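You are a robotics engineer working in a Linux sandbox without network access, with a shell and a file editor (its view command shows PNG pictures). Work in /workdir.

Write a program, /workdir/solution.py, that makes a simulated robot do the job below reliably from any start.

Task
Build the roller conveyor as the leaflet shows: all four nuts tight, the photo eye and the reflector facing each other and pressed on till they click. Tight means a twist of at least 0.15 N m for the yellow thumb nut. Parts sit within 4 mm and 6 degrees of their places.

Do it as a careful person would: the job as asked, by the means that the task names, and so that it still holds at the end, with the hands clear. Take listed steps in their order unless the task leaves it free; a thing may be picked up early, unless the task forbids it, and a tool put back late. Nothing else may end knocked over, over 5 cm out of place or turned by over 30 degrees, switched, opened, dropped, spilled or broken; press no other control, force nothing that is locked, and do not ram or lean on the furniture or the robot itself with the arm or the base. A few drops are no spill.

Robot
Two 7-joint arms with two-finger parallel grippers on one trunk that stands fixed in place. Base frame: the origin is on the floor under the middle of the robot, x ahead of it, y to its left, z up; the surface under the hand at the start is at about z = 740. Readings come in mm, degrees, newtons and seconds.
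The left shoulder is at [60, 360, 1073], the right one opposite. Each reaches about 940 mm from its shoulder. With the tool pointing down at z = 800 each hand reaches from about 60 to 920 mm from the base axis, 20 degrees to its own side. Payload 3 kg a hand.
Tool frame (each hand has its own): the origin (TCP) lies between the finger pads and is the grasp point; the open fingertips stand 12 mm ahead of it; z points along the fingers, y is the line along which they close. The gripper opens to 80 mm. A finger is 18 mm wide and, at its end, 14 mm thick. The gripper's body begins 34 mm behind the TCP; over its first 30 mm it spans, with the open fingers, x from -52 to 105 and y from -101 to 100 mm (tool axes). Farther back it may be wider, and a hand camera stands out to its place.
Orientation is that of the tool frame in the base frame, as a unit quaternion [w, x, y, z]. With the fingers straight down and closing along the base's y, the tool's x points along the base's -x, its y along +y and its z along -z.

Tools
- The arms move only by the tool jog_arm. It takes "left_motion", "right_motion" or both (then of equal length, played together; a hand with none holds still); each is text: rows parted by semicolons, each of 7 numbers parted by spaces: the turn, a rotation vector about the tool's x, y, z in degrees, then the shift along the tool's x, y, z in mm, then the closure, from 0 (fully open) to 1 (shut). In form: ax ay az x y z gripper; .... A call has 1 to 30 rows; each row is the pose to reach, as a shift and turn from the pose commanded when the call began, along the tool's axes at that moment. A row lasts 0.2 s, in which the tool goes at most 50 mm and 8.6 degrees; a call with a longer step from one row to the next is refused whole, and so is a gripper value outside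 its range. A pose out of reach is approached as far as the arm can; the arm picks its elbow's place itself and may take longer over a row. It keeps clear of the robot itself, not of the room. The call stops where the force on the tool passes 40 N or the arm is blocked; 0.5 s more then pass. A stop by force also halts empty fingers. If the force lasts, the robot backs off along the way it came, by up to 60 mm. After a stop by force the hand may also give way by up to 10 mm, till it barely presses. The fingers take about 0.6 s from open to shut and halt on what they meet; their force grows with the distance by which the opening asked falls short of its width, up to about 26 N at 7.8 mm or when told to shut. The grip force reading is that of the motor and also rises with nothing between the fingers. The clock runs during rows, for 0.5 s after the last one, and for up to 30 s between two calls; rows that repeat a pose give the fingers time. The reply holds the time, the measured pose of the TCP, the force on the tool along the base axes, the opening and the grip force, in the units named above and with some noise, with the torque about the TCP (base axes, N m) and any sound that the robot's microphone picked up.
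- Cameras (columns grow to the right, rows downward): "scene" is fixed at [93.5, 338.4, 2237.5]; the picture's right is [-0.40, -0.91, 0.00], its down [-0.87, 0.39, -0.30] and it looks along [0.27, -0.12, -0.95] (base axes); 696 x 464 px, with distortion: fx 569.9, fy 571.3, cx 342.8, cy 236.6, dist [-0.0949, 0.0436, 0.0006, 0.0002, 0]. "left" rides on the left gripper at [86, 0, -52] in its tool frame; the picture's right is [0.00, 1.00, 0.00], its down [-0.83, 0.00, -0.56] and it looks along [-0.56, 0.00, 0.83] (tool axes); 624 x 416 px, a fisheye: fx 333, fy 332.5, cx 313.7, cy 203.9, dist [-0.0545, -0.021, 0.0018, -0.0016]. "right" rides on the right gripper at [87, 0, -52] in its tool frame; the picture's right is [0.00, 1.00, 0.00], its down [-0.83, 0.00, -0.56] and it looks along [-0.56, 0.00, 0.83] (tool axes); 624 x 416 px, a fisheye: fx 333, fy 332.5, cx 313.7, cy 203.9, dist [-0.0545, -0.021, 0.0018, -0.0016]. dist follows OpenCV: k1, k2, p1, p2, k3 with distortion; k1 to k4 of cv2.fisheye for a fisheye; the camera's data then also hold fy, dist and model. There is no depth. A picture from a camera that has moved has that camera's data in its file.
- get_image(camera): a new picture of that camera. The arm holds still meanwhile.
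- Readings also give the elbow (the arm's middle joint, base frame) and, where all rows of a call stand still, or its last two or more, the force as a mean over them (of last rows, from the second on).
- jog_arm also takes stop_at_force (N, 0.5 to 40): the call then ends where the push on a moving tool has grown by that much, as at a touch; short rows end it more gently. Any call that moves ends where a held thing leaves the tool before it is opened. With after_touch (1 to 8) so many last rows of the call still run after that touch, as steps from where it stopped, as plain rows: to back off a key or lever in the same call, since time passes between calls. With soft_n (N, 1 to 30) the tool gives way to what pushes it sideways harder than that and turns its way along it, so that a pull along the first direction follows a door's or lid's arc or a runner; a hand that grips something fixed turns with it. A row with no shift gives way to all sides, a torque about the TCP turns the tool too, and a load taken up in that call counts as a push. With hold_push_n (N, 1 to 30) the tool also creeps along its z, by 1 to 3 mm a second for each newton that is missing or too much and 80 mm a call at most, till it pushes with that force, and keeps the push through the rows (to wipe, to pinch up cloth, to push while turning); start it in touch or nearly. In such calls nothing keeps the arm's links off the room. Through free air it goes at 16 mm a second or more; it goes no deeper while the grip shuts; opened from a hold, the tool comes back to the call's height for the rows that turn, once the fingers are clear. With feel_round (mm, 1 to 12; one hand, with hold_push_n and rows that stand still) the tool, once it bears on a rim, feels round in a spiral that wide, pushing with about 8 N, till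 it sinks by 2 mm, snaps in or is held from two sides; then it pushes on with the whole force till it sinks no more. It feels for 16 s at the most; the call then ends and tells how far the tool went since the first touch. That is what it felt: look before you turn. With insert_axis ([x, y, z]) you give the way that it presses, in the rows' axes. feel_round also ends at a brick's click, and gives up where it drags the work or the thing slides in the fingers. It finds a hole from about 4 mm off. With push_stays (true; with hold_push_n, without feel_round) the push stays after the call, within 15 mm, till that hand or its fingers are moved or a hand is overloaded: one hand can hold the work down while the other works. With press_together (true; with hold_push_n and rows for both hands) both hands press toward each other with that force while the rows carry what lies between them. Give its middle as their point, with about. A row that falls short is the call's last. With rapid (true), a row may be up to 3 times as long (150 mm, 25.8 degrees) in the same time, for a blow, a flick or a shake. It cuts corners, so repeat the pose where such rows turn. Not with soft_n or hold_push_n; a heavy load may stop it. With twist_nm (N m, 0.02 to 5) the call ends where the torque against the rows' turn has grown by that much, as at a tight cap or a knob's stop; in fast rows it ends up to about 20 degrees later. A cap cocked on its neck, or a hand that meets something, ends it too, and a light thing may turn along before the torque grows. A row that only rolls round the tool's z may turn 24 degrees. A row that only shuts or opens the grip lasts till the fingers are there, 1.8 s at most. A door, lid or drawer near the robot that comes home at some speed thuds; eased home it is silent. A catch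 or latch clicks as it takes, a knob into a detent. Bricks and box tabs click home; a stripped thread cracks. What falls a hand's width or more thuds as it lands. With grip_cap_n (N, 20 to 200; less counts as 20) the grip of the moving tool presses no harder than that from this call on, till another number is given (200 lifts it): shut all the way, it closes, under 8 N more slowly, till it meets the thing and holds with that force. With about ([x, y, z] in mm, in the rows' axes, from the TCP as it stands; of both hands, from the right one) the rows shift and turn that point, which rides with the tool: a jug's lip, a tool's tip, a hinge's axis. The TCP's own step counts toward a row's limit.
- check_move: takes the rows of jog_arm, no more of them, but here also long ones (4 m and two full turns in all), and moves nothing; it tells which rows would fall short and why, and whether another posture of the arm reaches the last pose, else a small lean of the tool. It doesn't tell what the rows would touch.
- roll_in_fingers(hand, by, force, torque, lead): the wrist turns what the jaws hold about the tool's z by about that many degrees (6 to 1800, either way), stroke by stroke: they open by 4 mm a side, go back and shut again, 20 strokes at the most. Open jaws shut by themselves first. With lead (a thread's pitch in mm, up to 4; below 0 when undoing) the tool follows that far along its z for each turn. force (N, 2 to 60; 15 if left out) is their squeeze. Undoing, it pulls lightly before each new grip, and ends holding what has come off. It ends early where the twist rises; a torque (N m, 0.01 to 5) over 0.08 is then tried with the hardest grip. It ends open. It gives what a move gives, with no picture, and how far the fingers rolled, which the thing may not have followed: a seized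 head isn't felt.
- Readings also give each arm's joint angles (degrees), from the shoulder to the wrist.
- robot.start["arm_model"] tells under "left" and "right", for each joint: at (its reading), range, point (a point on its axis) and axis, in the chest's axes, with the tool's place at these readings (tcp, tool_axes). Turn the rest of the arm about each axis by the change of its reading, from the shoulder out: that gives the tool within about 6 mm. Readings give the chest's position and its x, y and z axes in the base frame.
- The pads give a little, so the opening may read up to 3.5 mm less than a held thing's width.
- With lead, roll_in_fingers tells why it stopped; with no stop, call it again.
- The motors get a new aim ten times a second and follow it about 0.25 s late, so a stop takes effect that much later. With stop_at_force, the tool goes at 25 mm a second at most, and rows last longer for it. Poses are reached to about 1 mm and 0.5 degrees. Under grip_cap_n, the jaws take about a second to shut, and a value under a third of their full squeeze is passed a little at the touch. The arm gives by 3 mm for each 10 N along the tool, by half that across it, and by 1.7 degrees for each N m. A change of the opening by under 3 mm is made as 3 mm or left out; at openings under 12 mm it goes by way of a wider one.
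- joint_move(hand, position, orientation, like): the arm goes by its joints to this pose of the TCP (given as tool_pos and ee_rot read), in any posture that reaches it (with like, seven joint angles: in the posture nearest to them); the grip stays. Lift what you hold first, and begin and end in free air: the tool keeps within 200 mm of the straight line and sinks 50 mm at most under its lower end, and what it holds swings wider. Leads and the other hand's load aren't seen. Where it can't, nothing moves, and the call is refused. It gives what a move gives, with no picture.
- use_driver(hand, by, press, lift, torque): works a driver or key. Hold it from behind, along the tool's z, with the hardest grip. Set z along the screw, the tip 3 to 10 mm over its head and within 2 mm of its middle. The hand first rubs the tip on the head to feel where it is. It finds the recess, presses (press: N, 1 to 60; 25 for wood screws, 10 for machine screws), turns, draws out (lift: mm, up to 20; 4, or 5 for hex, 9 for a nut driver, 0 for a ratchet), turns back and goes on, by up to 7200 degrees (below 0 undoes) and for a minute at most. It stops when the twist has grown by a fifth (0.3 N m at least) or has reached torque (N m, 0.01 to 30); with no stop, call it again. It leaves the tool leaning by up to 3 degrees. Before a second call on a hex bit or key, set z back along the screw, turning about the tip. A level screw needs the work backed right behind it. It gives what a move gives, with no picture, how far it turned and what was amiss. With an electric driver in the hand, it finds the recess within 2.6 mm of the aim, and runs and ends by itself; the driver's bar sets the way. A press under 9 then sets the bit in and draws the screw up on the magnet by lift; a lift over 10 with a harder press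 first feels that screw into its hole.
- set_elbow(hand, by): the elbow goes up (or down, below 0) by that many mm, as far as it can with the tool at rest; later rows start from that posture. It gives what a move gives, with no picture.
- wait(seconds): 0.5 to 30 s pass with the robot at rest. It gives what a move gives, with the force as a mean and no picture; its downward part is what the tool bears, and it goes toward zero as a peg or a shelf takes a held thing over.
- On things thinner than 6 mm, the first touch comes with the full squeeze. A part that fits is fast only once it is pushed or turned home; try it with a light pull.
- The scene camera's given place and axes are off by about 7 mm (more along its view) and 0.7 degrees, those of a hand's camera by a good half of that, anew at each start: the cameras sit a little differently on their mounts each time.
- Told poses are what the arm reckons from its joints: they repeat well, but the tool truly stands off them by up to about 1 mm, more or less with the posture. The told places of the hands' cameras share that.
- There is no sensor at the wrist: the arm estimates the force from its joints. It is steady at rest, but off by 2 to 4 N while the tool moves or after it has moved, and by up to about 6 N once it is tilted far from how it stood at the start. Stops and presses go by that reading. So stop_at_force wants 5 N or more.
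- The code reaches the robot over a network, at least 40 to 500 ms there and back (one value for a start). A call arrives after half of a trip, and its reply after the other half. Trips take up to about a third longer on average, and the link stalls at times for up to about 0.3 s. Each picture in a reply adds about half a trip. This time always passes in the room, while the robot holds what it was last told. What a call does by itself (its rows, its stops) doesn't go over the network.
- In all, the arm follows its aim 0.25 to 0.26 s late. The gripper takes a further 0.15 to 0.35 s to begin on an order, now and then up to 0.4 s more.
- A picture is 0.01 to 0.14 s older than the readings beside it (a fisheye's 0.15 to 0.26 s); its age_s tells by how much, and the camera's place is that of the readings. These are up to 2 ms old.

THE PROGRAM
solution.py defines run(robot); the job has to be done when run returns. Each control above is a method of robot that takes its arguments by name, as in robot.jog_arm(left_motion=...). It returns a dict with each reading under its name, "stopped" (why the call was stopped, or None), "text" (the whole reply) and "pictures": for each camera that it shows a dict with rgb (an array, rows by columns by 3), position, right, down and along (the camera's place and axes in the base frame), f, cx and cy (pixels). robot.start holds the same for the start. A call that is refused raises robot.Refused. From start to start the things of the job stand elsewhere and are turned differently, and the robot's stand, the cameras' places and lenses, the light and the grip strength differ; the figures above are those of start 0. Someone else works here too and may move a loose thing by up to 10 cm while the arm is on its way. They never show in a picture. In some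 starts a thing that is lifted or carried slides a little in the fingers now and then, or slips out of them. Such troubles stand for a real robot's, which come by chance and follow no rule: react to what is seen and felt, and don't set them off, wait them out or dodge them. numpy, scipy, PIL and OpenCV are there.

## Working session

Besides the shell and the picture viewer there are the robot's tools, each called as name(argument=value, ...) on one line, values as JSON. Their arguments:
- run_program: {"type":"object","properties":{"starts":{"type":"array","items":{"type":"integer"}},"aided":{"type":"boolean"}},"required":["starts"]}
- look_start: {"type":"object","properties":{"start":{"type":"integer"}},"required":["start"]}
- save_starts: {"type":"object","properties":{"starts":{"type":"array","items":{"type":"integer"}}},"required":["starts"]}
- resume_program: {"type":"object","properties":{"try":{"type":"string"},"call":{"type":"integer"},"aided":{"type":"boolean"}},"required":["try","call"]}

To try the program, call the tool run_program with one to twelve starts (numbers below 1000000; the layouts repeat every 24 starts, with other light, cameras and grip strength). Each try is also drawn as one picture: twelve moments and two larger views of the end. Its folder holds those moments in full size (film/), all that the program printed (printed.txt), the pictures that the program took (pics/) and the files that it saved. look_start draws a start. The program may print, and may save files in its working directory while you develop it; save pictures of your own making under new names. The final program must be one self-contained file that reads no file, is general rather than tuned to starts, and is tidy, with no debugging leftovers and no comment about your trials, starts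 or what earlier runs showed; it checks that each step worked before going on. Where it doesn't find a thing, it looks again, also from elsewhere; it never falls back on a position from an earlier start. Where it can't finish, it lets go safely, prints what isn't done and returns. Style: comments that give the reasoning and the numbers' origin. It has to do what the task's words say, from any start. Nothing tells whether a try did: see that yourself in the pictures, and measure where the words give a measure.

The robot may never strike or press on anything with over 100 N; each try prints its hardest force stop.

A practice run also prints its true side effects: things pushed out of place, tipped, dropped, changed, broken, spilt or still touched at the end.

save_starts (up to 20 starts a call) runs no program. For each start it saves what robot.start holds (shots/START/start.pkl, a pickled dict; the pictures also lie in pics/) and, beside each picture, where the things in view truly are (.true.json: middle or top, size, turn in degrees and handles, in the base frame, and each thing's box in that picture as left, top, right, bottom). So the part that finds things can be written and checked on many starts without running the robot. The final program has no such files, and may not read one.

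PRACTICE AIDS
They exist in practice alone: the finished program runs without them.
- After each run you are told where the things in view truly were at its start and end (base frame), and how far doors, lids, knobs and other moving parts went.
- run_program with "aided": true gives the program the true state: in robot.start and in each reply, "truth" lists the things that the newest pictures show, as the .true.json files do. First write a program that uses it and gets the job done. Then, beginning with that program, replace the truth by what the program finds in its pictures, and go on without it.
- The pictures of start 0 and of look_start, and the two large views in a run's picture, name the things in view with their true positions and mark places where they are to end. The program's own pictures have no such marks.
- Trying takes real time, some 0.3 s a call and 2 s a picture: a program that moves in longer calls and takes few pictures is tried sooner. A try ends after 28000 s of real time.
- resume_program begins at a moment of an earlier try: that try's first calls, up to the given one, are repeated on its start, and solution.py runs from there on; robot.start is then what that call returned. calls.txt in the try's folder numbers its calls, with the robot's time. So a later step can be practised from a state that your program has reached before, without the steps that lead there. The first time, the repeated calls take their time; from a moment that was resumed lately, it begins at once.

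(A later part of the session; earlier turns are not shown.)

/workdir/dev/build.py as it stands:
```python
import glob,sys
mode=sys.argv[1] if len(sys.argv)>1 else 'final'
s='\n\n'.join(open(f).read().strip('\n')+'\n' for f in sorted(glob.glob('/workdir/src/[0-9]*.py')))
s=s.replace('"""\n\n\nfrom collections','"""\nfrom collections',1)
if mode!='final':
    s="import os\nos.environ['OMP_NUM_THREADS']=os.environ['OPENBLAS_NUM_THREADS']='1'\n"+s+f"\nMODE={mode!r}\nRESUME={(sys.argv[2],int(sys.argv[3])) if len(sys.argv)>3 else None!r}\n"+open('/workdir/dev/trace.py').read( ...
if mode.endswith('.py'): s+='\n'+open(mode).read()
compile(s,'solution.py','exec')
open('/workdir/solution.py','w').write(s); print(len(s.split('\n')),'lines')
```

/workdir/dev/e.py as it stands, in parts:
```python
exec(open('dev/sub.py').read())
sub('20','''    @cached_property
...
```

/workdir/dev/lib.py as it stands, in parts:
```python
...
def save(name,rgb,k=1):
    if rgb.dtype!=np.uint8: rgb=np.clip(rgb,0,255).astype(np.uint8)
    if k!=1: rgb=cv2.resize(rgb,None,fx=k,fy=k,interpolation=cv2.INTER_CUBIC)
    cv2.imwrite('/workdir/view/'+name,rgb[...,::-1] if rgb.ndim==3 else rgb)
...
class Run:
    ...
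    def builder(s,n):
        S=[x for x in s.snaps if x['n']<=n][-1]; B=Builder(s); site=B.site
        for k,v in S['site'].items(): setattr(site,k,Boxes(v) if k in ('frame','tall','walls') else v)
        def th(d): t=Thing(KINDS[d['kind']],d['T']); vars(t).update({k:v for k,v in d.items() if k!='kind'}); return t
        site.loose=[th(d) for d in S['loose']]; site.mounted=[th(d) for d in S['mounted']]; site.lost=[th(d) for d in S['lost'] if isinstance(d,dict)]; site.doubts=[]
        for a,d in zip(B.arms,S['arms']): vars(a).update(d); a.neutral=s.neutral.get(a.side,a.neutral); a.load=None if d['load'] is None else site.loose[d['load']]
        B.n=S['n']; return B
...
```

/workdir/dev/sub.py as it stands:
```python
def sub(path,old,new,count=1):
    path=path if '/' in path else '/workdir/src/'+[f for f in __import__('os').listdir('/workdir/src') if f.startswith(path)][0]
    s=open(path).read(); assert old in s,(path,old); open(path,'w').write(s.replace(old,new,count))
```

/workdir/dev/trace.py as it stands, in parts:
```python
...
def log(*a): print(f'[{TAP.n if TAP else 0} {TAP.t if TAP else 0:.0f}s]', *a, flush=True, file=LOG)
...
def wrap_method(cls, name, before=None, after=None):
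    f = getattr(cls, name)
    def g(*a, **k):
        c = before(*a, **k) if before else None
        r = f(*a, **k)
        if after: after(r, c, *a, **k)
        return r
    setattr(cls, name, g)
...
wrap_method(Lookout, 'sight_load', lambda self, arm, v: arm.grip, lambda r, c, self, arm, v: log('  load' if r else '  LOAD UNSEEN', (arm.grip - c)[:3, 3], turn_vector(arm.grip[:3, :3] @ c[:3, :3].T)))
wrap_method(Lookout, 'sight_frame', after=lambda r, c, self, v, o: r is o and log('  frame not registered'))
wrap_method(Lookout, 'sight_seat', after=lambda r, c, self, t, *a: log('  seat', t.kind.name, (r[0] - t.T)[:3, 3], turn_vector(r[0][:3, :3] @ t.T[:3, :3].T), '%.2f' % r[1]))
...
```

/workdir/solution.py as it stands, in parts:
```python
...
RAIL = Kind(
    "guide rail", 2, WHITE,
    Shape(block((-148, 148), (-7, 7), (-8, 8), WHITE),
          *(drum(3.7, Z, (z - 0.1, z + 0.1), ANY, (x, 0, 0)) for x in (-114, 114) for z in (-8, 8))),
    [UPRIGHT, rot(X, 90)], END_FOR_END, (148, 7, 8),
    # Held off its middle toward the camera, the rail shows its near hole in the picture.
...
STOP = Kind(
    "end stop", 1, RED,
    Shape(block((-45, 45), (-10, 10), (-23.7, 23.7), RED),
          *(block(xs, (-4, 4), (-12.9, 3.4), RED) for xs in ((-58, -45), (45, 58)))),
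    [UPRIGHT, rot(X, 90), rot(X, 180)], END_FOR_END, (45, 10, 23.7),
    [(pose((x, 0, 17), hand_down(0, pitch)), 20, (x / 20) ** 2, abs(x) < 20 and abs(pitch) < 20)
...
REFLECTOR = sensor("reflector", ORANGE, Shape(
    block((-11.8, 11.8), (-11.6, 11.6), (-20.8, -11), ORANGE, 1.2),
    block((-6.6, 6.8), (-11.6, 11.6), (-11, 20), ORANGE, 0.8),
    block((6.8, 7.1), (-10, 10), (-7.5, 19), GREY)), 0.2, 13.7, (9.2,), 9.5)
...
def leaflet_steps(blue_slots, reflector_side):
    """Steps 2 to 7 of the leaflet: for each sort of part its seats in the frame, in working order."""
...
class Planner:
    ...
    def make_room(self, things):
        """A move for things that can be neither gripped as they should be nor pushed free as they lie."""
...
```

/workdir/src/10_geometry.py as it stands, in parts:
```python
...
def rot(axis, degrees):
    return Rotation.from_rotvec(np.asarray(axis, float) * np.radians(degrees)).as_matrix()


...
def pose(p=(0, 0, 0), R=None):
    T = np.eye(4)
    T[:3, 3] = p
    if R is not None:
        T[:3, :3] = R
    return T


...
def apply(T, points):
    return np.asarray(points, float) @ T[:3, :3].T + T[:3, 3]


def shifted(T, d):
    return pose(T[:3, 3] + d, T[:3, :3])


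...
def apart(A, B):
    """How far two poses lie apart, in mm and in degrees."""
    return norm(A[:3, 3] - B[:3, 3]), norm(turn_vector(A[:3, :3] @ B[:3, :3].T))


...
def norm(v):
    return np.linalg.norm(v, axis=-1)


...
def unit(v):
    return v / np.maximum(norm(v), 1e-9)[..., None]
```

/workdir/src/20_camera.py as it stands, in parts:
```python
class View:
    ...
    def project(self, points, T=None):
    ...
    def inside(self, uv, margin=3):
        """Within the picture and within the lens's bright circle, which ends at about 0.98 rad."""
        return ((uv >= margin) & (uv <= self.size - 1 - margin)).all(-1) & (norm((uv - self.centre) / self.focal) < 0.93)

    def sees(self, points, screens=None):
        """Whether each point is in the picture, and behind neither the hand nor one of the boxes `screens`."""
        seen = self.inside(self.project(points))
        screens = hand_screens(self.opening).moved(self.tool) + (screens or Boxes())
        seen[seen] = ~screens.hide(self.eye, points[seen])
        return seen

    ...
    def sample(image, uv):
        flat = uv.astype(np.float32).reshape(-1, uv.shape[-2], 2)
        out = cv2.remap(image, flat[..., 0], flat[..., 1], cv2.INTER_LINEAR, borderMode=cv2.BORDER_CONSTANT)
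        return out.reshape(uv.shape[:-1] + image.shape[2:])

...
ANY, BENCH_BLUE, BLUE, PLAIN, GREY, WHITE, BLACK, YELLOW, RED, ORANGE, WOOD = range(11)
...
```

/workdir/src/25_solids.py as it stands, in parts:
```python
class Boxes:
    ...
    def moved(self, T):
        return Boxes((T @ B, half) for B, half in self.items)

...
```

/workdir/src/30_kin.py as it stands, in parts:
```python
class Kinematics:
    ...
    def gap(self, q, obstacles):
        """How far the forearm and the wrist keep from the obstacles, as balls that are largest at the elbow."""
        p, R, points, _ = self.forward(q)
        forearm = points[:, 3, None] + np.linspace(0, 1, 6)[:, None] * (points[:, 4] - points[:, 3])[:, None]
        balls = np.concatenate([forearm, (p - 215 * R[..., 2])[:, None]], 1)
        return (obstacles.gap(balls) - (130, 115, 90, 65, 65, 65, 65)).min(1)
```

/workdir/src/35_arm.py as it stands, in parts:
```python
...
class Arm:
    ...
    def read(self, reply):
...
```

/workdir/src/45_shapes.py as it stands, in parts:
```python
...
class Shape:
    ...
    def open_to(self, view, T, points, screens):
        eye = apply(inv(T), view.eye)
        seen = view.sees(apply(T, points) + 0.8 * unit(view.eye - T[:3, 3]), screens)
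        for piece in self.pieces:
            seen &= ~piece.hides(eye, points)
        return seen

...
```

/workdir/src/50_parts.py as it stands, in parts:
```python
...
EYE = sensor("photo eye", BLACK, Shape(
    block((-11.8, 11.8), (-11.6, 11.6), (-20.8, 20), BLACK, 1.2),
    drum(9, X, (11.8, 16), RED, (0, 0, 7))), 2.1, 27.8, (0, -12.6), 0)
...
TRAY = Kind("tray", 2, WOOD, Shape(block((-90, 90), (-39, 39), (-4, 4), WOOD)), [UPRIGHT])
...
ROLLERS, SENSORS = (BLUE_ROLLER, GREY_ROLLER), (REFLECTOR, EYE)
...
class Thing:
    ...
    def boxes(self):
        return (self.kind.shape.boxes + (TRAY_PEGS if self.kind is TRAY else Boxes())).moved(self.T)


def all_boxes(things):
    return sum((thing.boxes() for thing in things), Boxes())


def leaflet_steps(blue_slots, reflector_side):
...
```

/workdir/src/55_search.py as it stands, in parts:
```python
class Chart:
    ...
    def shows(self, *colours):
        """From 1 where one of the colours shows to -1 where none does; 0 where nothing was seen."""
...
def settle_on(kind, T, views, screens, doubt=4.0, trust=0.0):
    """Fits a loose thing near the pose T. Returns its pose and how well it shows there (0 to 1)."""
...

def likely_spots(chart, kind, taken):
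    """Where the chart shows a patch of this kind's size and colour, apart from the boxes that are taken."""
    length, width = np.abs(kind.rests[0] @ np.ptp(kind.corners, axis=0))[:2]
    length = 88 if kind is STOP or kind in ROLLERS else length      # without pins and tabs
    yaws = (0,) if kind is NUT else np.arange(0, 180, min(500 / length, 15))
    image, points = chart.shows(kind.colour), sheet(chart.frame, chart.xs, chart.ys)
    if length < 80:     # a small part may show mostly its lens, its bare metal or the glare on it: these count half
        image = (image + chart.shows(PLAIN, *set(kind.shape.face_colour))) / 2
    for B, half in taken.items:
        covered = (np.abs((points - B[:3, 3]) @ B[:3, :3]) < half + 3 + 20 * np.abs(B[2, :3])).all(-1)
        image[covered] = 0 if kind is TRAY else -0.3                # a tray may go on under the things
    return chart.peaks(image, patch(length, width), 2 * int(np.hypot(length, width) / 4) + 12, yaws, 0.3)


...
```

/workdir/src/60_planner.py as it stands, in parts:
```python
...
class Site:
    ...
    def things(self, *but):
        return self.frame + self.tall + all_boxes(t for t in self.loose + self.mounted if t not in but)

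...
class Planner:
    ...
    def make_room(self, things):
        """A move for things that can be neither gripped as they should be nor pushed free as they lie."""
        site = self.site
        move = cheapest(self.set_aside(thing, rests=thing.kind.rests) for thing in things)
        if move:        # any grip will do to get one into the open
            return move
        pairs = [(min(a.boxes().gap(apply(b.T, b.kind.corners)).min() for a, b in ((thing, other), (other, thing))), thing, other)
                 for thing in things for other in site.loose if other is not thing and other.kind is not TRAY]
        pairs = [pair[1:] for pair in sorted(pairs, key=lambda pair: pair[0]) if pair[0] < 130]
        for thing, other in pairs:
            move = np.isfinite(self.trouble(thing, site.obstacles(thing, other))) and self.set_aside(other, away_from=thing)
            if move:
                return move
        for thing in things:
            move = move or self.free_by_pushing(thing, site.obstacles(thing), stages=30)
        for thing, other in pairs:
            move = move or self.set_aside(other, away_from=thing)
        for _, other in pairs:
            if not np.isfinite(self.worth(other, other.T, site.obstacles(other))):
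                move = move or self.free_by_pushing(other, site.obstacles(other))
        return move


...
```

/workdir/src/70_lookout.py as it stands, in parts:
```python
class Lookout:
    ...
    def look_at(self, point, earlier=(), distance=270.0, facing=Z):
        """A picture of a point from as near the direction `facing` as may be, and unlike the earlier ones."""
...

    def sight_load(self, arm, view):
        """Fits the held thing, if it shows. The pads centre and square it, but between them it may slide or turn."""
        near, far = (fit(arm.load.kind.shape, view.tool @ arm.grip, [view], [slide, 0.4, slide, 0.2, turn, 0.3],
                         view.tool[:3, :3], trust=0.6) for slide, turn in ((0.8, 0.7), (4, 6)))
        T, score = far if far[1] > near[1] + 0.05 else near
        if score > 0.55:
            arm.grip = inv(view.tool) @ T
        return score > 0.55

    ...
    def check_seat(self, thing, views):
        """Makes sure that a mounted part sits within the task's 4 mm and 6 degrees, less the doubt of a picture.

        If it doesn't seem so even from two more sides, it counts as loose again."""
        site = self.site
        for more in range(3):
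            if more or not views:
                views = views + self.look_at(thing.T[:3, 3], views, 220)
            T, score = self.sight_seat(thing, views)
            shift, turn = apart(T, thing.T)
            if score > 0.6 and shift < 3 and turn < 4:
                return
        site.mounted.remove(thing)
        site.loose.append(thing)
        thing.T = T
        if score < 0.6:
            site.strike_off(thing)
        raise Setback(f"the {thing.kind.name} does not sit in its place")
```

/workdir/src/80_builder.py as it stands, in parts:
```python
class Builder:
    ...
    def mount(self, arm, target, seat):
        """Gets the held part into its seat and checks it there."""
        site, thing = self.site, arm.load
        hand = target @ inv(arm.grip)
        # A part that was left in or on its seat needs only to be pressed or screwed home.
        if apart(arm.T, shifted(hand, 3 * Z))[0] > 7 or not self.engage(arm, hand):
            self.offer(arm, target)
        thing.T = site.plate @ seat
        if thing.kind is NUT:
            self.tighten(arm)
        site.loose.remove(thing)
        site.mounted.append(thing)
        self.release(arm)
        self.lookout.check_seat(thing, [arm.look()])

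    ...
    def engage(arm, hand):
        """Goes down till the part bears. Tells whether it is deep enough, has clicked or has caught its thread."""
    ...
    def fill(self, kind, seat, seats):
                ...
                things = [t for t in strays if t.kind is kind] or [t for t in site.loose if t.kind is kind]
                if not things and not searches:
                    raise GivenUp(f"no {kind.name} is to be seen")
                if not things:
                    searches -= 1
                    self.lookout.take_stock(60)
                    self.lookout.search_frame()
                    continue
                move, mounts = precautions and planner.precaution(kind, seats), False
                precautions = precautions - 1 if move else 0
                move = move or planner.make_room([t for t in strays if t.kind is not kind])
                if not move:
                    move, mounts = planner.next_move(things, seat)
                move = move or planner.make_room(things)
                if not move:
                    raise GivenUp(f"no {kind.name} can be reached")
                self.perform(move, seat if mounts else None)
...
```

View /workdir/view/q.png

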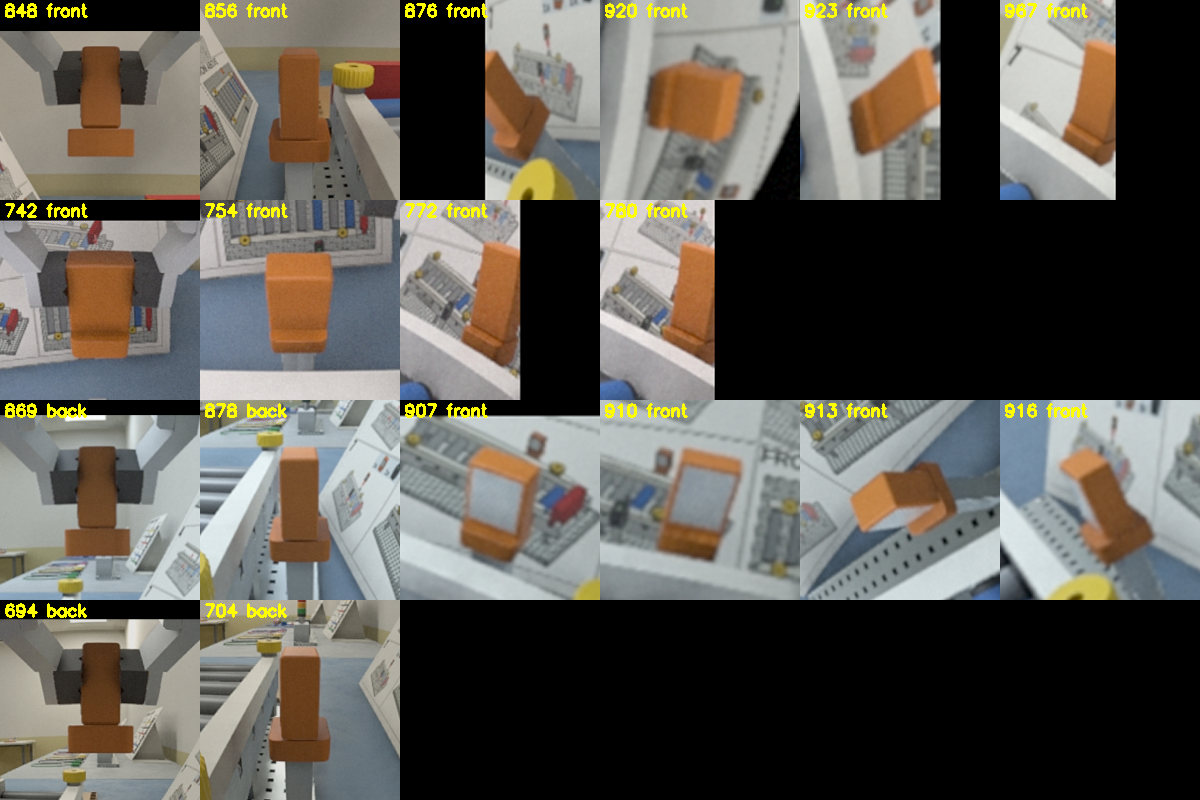

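```bash
cd /workdir; cat > /tmp/e7.py <<'E'
exec(open('dev/sub.py').read())
sub('55','''def likely_spots(''','''def facing_votes(kind, T, views, screens):
    """Above zero if a sensor's lens or mirror shows in front and not behind; below zero if the other way round."""
    points, normals = kind.shape.pieces[-1].faces.transpose(1, 0, 2)
    points, votes = points[normals[:, 0] > 0.9], 0.0
    colours = (RED,) if kind is EYE else (PLAIN, BENCH_BLUE)        # the mirror may take on the bench's colour
    for view, (sign, P) in product(views, ((1, T), (-1, T @ pose(R=rot(Z, 180))))):
        seen, square_on = points[kind.shape.open_to(view, P, points, screens)], unit(view.eye - P[:3, 3]) @ P[:3, 0]
        if len(seen) and square_on > 0.25:
            shown = sum(view.shows(colour, view.project(apply(P, seen))[None]) for colour in colours)
            votes += sign * square_on * (2 * shown - 1).sum() / len(points)
    return votes


def likely_spots(''')
E
python /tmp/e7.py; cat > /tmp/t7.py <<'E'
exec(open('dev/lib.py').read())
for r in sys.argv[1:]:
    R=Run(r)
    if len(R.snaps)<3: continue
    S=R.snaps[0]; B=R.builder(R.snaps[1]['n']); site=B.site
    V=[R.view(k) for k in R.meta if 57<k<=R.snaps[1]['n']]; out=r
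    for kind in SENSORS:
        t=[t for t in site.loose if t.kind is kind]
        if not t: continue
        t=t[0]; T=t.T; screens=site.things(t,*(x for x in site.loose if x.kind is TRAY)); o=[]
        for v in V:
            s=unit(v.eye-T[:3,3])@T[:3,0]
            if abs(s)>0.35 and norm(v.eye-T[:3,3])<420:
                x=facing_votes(kind,T,[v],screens)
                if x: o.append('%s%+.1f'%('F' if s>0 else 'B',x/abs(s)))
        out+=' | '+kind.name[:4]+' '+' '.join(o)
    print(out,flush=True)
E
A=$(ls runs | grep "^03[69]_" | tr '\n' ' '); Bq=$(ls runs | grep "^03[58]_" | tr '\n' ' '); (OMP_NUM_THREADS=1 python /tmp/t7.py $A > /tmp/o1 2>&1 &  OMP_NUM_THREADS=1 python /tmp/t7.py $Bq > /tmp/o2 2>&1; wait); cat /tmp/o1 /tmp/o2
```

```text
036_start120 | refl B+1.0 | phot F+0.9
036_start121 | refl F+0.9 B+1.0 | phot B+1.0 B+1.0
036_start122 | refl F+0.8 B+1.0 | phot B+1.0 F+0.6
036_start123 | refl F+0.7 F+0.5 F+0.6 B+1.0 B+0.1 | phot B+0.4 B+0.5 F+0.3
036_start124 | refl B+1.0 F+0.6 F+0.8 | phot B+0.9
036_start125 | refl F+0.9 F+0.9 B+0.5 | phot F+0.3
036_start126 | refl F-1.0 F-0.5 B-0.7 B-1.0 B-0.9 B-0.9 | phot B+1.0 B+1.0
036_start127 | refl B+1.0 B+1.0 F+0.8 | phot F+0.8
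036_start128 | refl F+0.8 B+0.1 B+1.0 | phot F+0.9
036_start136 | refl F+0.9 F+1.0 | phot F+0.4
039_start0 | refl B+1.0
039_start1 | refl F+0.9 B+1.0 | phot F+0.5 B+1.0 B+1.0
039_start2 | refl F+0.5 B+1.0 | phot B+1.0 F+0.7
039_start3 | refl B-0.7 B-1.0 B-0.8 F-1.0 | phot B+0.4 B+0.5 F+0.8
039_start4 | refl B+1.0 F+0.7 | phot 
039_start5 | refl F+0.9 F+1.0 B+0.7 | phot F+0.6
039_start6 | refl B+1.0 B+0.9 F+0.7 F+0.9 | phot B+1.0 B+1.0
039_start7 | refl B+1.0 B+1.0 F+0.7 | phot F+0.3
039_start8 | refl F+0.2 F+0.9 B+1.0 | phot F+1.0
039_start9 | refl F+0.9 F+0.8 B+1.0 B+1.0 B+1.0 | phot B+0.1 B+1.0 F+0.8 F+1.0
035_start109 | refl F+0.7 | phot B+1.0
035_start110 | refl B+1.0 | phot F+0.6 F+0.6
035_start111 | refl F+0.0 | phot F+1.0 B+0.1
035_start112 | refl F+0.9 F+0.9
035_start113 | refl F+0.3 F+0.2 | phot F+0.8 F+0.3
035_start114 | refl  | phot F+1.0
035_start115 | refl B+1.0 B+0.4 | phot B+1.0 B+1.0 F+0.8
035_start116 | refl F+0.6 F+0.6 | phot B+1.0
035_start117 | refl  | phot B+0.7 B+1.0 F+0.5
035_start118 | refl B-0.6 B-0.9 | phot F+0.5 F-0.0
035_start119 | refl F+0.5 | phot B+1.0
038_start10 | refl B-1.0 | phot F+1.0 F+0.9 B+1.0
038_start11 | refl F+0.7 B+1.0 B+1.0 | phot F+1.0 F+1.0
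038_start12 | refl B+1.0 B+1.0 F+0.6 | phot F+0.9
038_start13 | refl F+0.4 | phot B+1.0 F+1.0
038_start14 | refl B+1.0 B+0.3 | phot F+0.6 F+0.8
038_start15 | refl F+0.3 | phot F+0.9 F+0.4 B+0.5
038_start16 | refl F+0.9 F+0.8 B+1.0 | phot F+0.4
038_start17 | refl B-0.6 | phot F+0.8 F+0.3
038_start18 | refl  | phot F+0.9
038_start19 | refl B+1.0 B+0.3 | phot B+1.0 B+1.0 F+0.8 F+0.8
```

```bash
cd /workdir; cat > /tmp/e8.py <<'E'
exec(open('dev/sub.py').read())
sub('70','''    def sight_load(self, arm, view):''','''    def faces_backward(self, thing):
        """Whether a sensor faces the other way than noted. From above that hardly shows, so it looks from both sides."""
        if thing.kind not in SENSORS:
            return False
        views = [view for side in (1, -1) for view in self.look_at(thing.T[:3, 3], (), 230, unit(Z + side * thing.T[:3, 0]))]
        screens = self.site.things(thing, *(t for t in self.site.loose if t.kind is TRAY))
        T, _ = settle_on(thing.kind, thing.T, views, screens, 2.0, 1.0)
        return facing_votes(thing.kind, T, views, screens) < -0.2       # each of the two views gives about 0.5

    def sight_load(self, arm, view):''')
sub('70','''            if score > 0.6 and shift < 3 and turn < 4:
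''','''            if score > 0.6 and shift < 3 and turn < 4 and not self.faces_backward(thing):
''')
sub('80','''                move, mounts = precautions and''','''                if self.lookout.faces_backward(things[0]):
                    things[0].T = things[0].T @ pose(R=rot(Z, 180))
                move, mounts = precautions and''')
sub('80','''        if apart(arm.T, shifted(hand, 3 * Z))[0] > 7 or not self.engage(arm, hand):
''','''        if max(apart(arm.T, shifted(hand, 3 * Z))) > 7 or not self.engage(arm, hand):
''')
sub('dev/trace.py','''wrap_method(Lookout, 'sight_frame',''','''_votes = facing_votes
def facing_votes(kind, T, views, screens):
    r = _votes(kind, T, views, screens); log('  facing', kind.name, '%.2f' % r, ['%.2f' % _votes(kind, T, [v], screens) for v in views]); return r
wrap_method(Lookout, 'sight_frame',''')
E
python /tmp/e8.py; grep -n "max(apart" -B4 -A3 src/80_builder.py; awk 'length>125{print FILENAME": "FNR}' src/*.py
```

```text
136-        """Gets the held part into its seat and checks it there."""
137-        site, thing = self.site, arm.load
138-        hand = target @ inv(arm.grip)
139-        # A part that was left in or on its seat needs only to be pressed or screwed home.
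140:        if max(apart(arm.T, shifted(hand, 3 * Z))) > 7 or not self.engage(arm, hand):
141-            self.offer(arm, target)
142-        thing.T = site.plate @ seat
143-        if thing.kind is NUT:
src/60_planner.py: 341
```

```bash
cd /workdir; cat > /tmp/e9.py <<'E'
exec(open('dev/sub.py').read())
sub('80','max(apart(arm.T, shifted(hand, 3 * Z))) > 7','apart(arm.T, shifted(hand, 3 * Z))[0] > 7')
sub('60','''        pairs = [(min(a.boxes().gap(apply(b.T, b.kind.corners)).min() for a, b in ((thing, other), (other, thing))), thing, other)
''','''        pairs = [(min(thing.gap_to(other), other.gap_to(thing)), thing, other)
''')
sub('50','''.moved(self.T)


def all_boxes''','''.moved(self.T)

    def gap_to(self, other):
        return self.boxes().gap(apply(other.T, other.kind.corners)).min()


def all_boxes''')
E
python /tmp/e9.py; ls runs/039_start3 runs/039_start3/film; python -c "
import cv2; im=cv2.imread('runs/039_start3/film.png'); print(im.shape)"
```

```text
runs/039_start3:
calls.txt
film
film.png
log.txt
pics
printed.txt
replies.pkl
snaps.pkl
solution.py
views.pkl

runs/039_start3/film:
00_0s.png
01_50s.png
02_98s.png
03_161s.png
04_256s.png
05_391s.png
06_595s.png
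07_781s.png
08_968s.png
09_1184s.png
10_1591s.png
11_1920s.png
(1000, 1280, 3)
```

View /workdir/runs/039_start3/film.png

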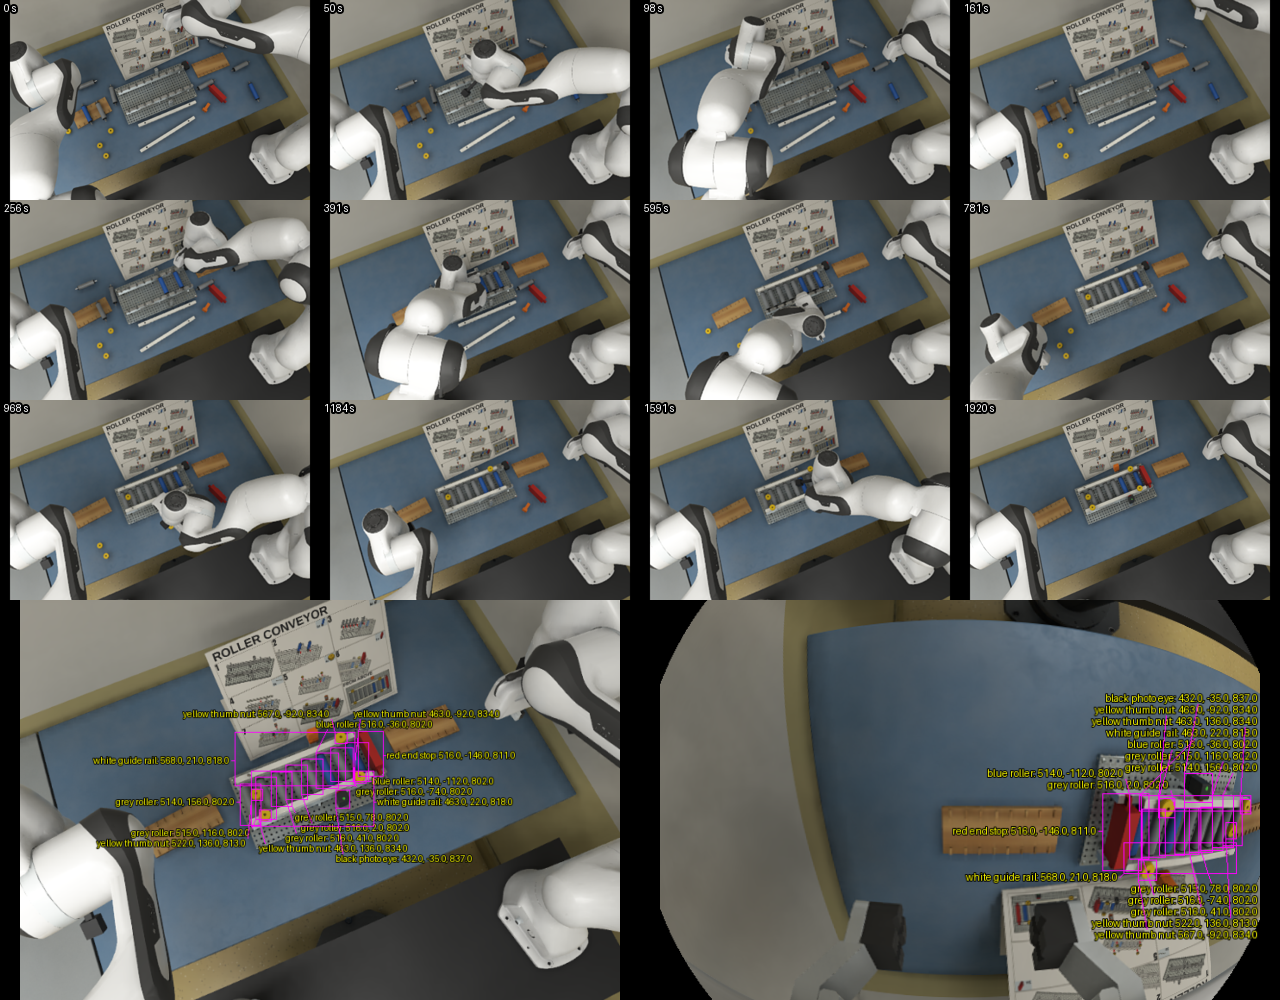

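```bash
cd /workdir; cat > /tmp/t8.py <<'E'
exec(open('dev/lib.py').read())
R=Run('039_start9'); site=R.builder(R.snaps[0]['n']).site
B,half=site.tall.items[0]; L=B@pose((-1.5,0,-148.5))
ys=np.arange(211,-211,-0.33); zs=np.arange(297,0,-0.33)
P=apply(L,np.stack(np.broadcast_arrays(0,ys[None],zs[:,None]),-1))
best=np.zeros(P.shape[:2]); out=np.zeros(P.shape,np.uint8)
for k in R.meta:
    v=R.view(k); t=v.eye-P; d=norm(t); w=(-(t@L[:3,0])/d).clip(0)**1.5/d**2
    if w.max()<3e-6: continue
    uv=v.project(P); w=w*v.inside(uv,10)
    sub=v.sees(P[::6,::6]); w=w*cv2.resize(ndimage.binary_erosion(sub,iterations=2,border_value=1).astype(np.float32),w.shape[::-1])
    if v.load: continue
    m=w>best; out[m]=v.sample(v.rgb,uv)[m]; best[m]=w[m]
save('q.png',out)
E
OMP_NUM_THREADS=1 python /tmp/t8.py
```

```text
(no output)
```

View /workdir/view/q.png

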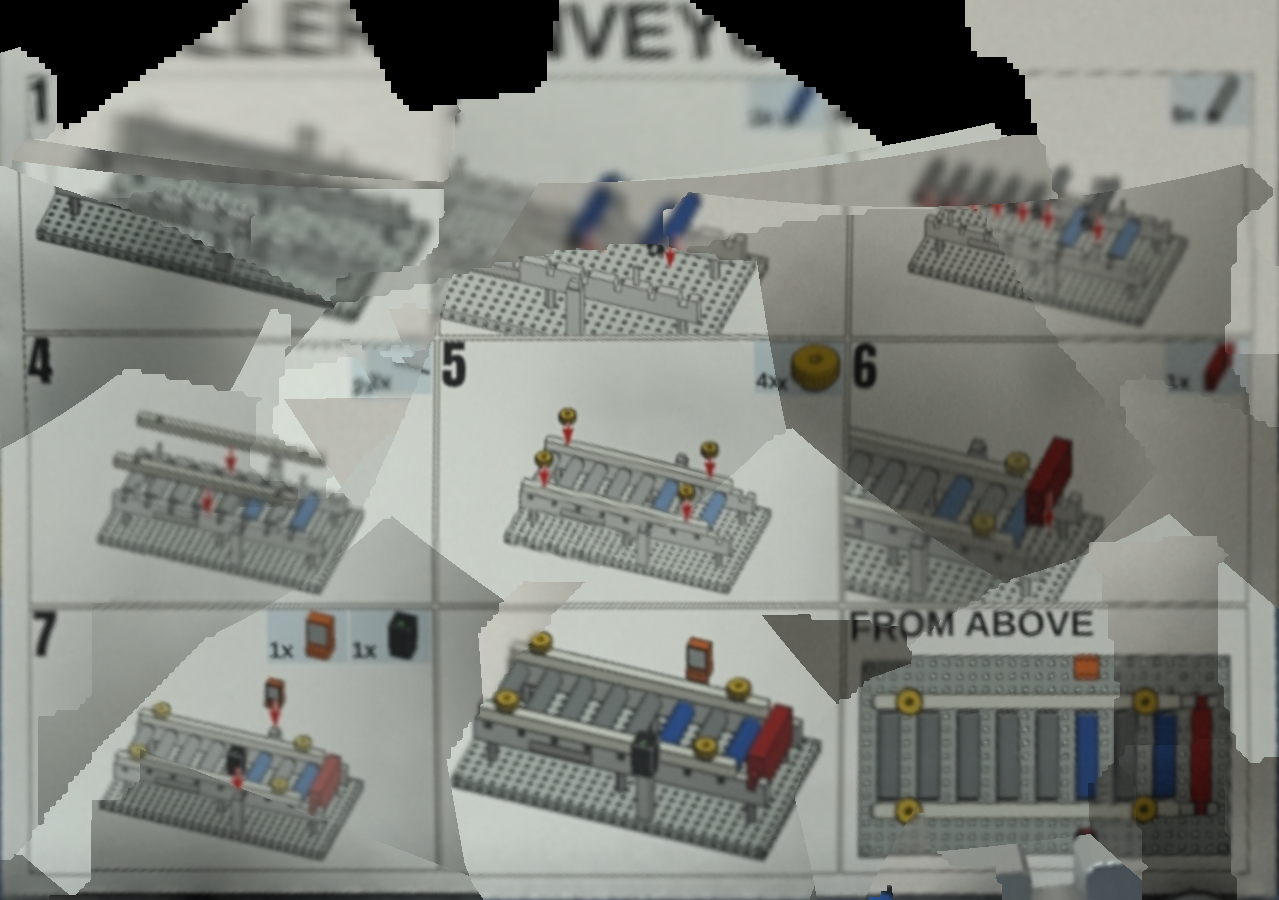

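```bash
cd /workdir; rm -rf src_bak_0045; cp -r src src_bak_0045; python dev/build.py full; python -c "import ast;ast.parse(open('solution.py').read())"; python -m pyflakes solution.py 2>&1 | head; cat > /tmp/t9.py <<'E'
exec(open('dev/lib.py').read())
# dry test of the new code paths with recorded pictures
R=Run('039_start3'); B=R.builder(R.snaps[1]['n']); site=B.site
t=[t for t in site.loose if t.kind is REFLECTOR][0]
V=[R.view(k) for k in R.meta if 57<k<=R.snaps[1]['n']]
def look_at(p,e,d,f): return [max((v for v in V if v.sees(p[None])[0]),key=lambda v:unit(v.eye-p)@f)]
B.lookout.look_at=look_at
print(B.lookout.faces_backward(t)); t.T=t.T@pose(R=rot(Z,180)); print(B.lookout.faces_backward(t))
print([B.lookout.faces_backward(t) for t in site.loose if t.kind in (EYE,STOP)])
site.steps=leaflet_steps([5,7],1); print(type(B.planner.make_room([t for t in site.loose if t.kind is RAIL])))
E
OMP_NUM_THREADS=1 python /tmp/t9.py
```

```text
2463 lines
python3.13: No module named pyflakes
True
False
[False, np.False_]
<class '__main__.Carry'>
```

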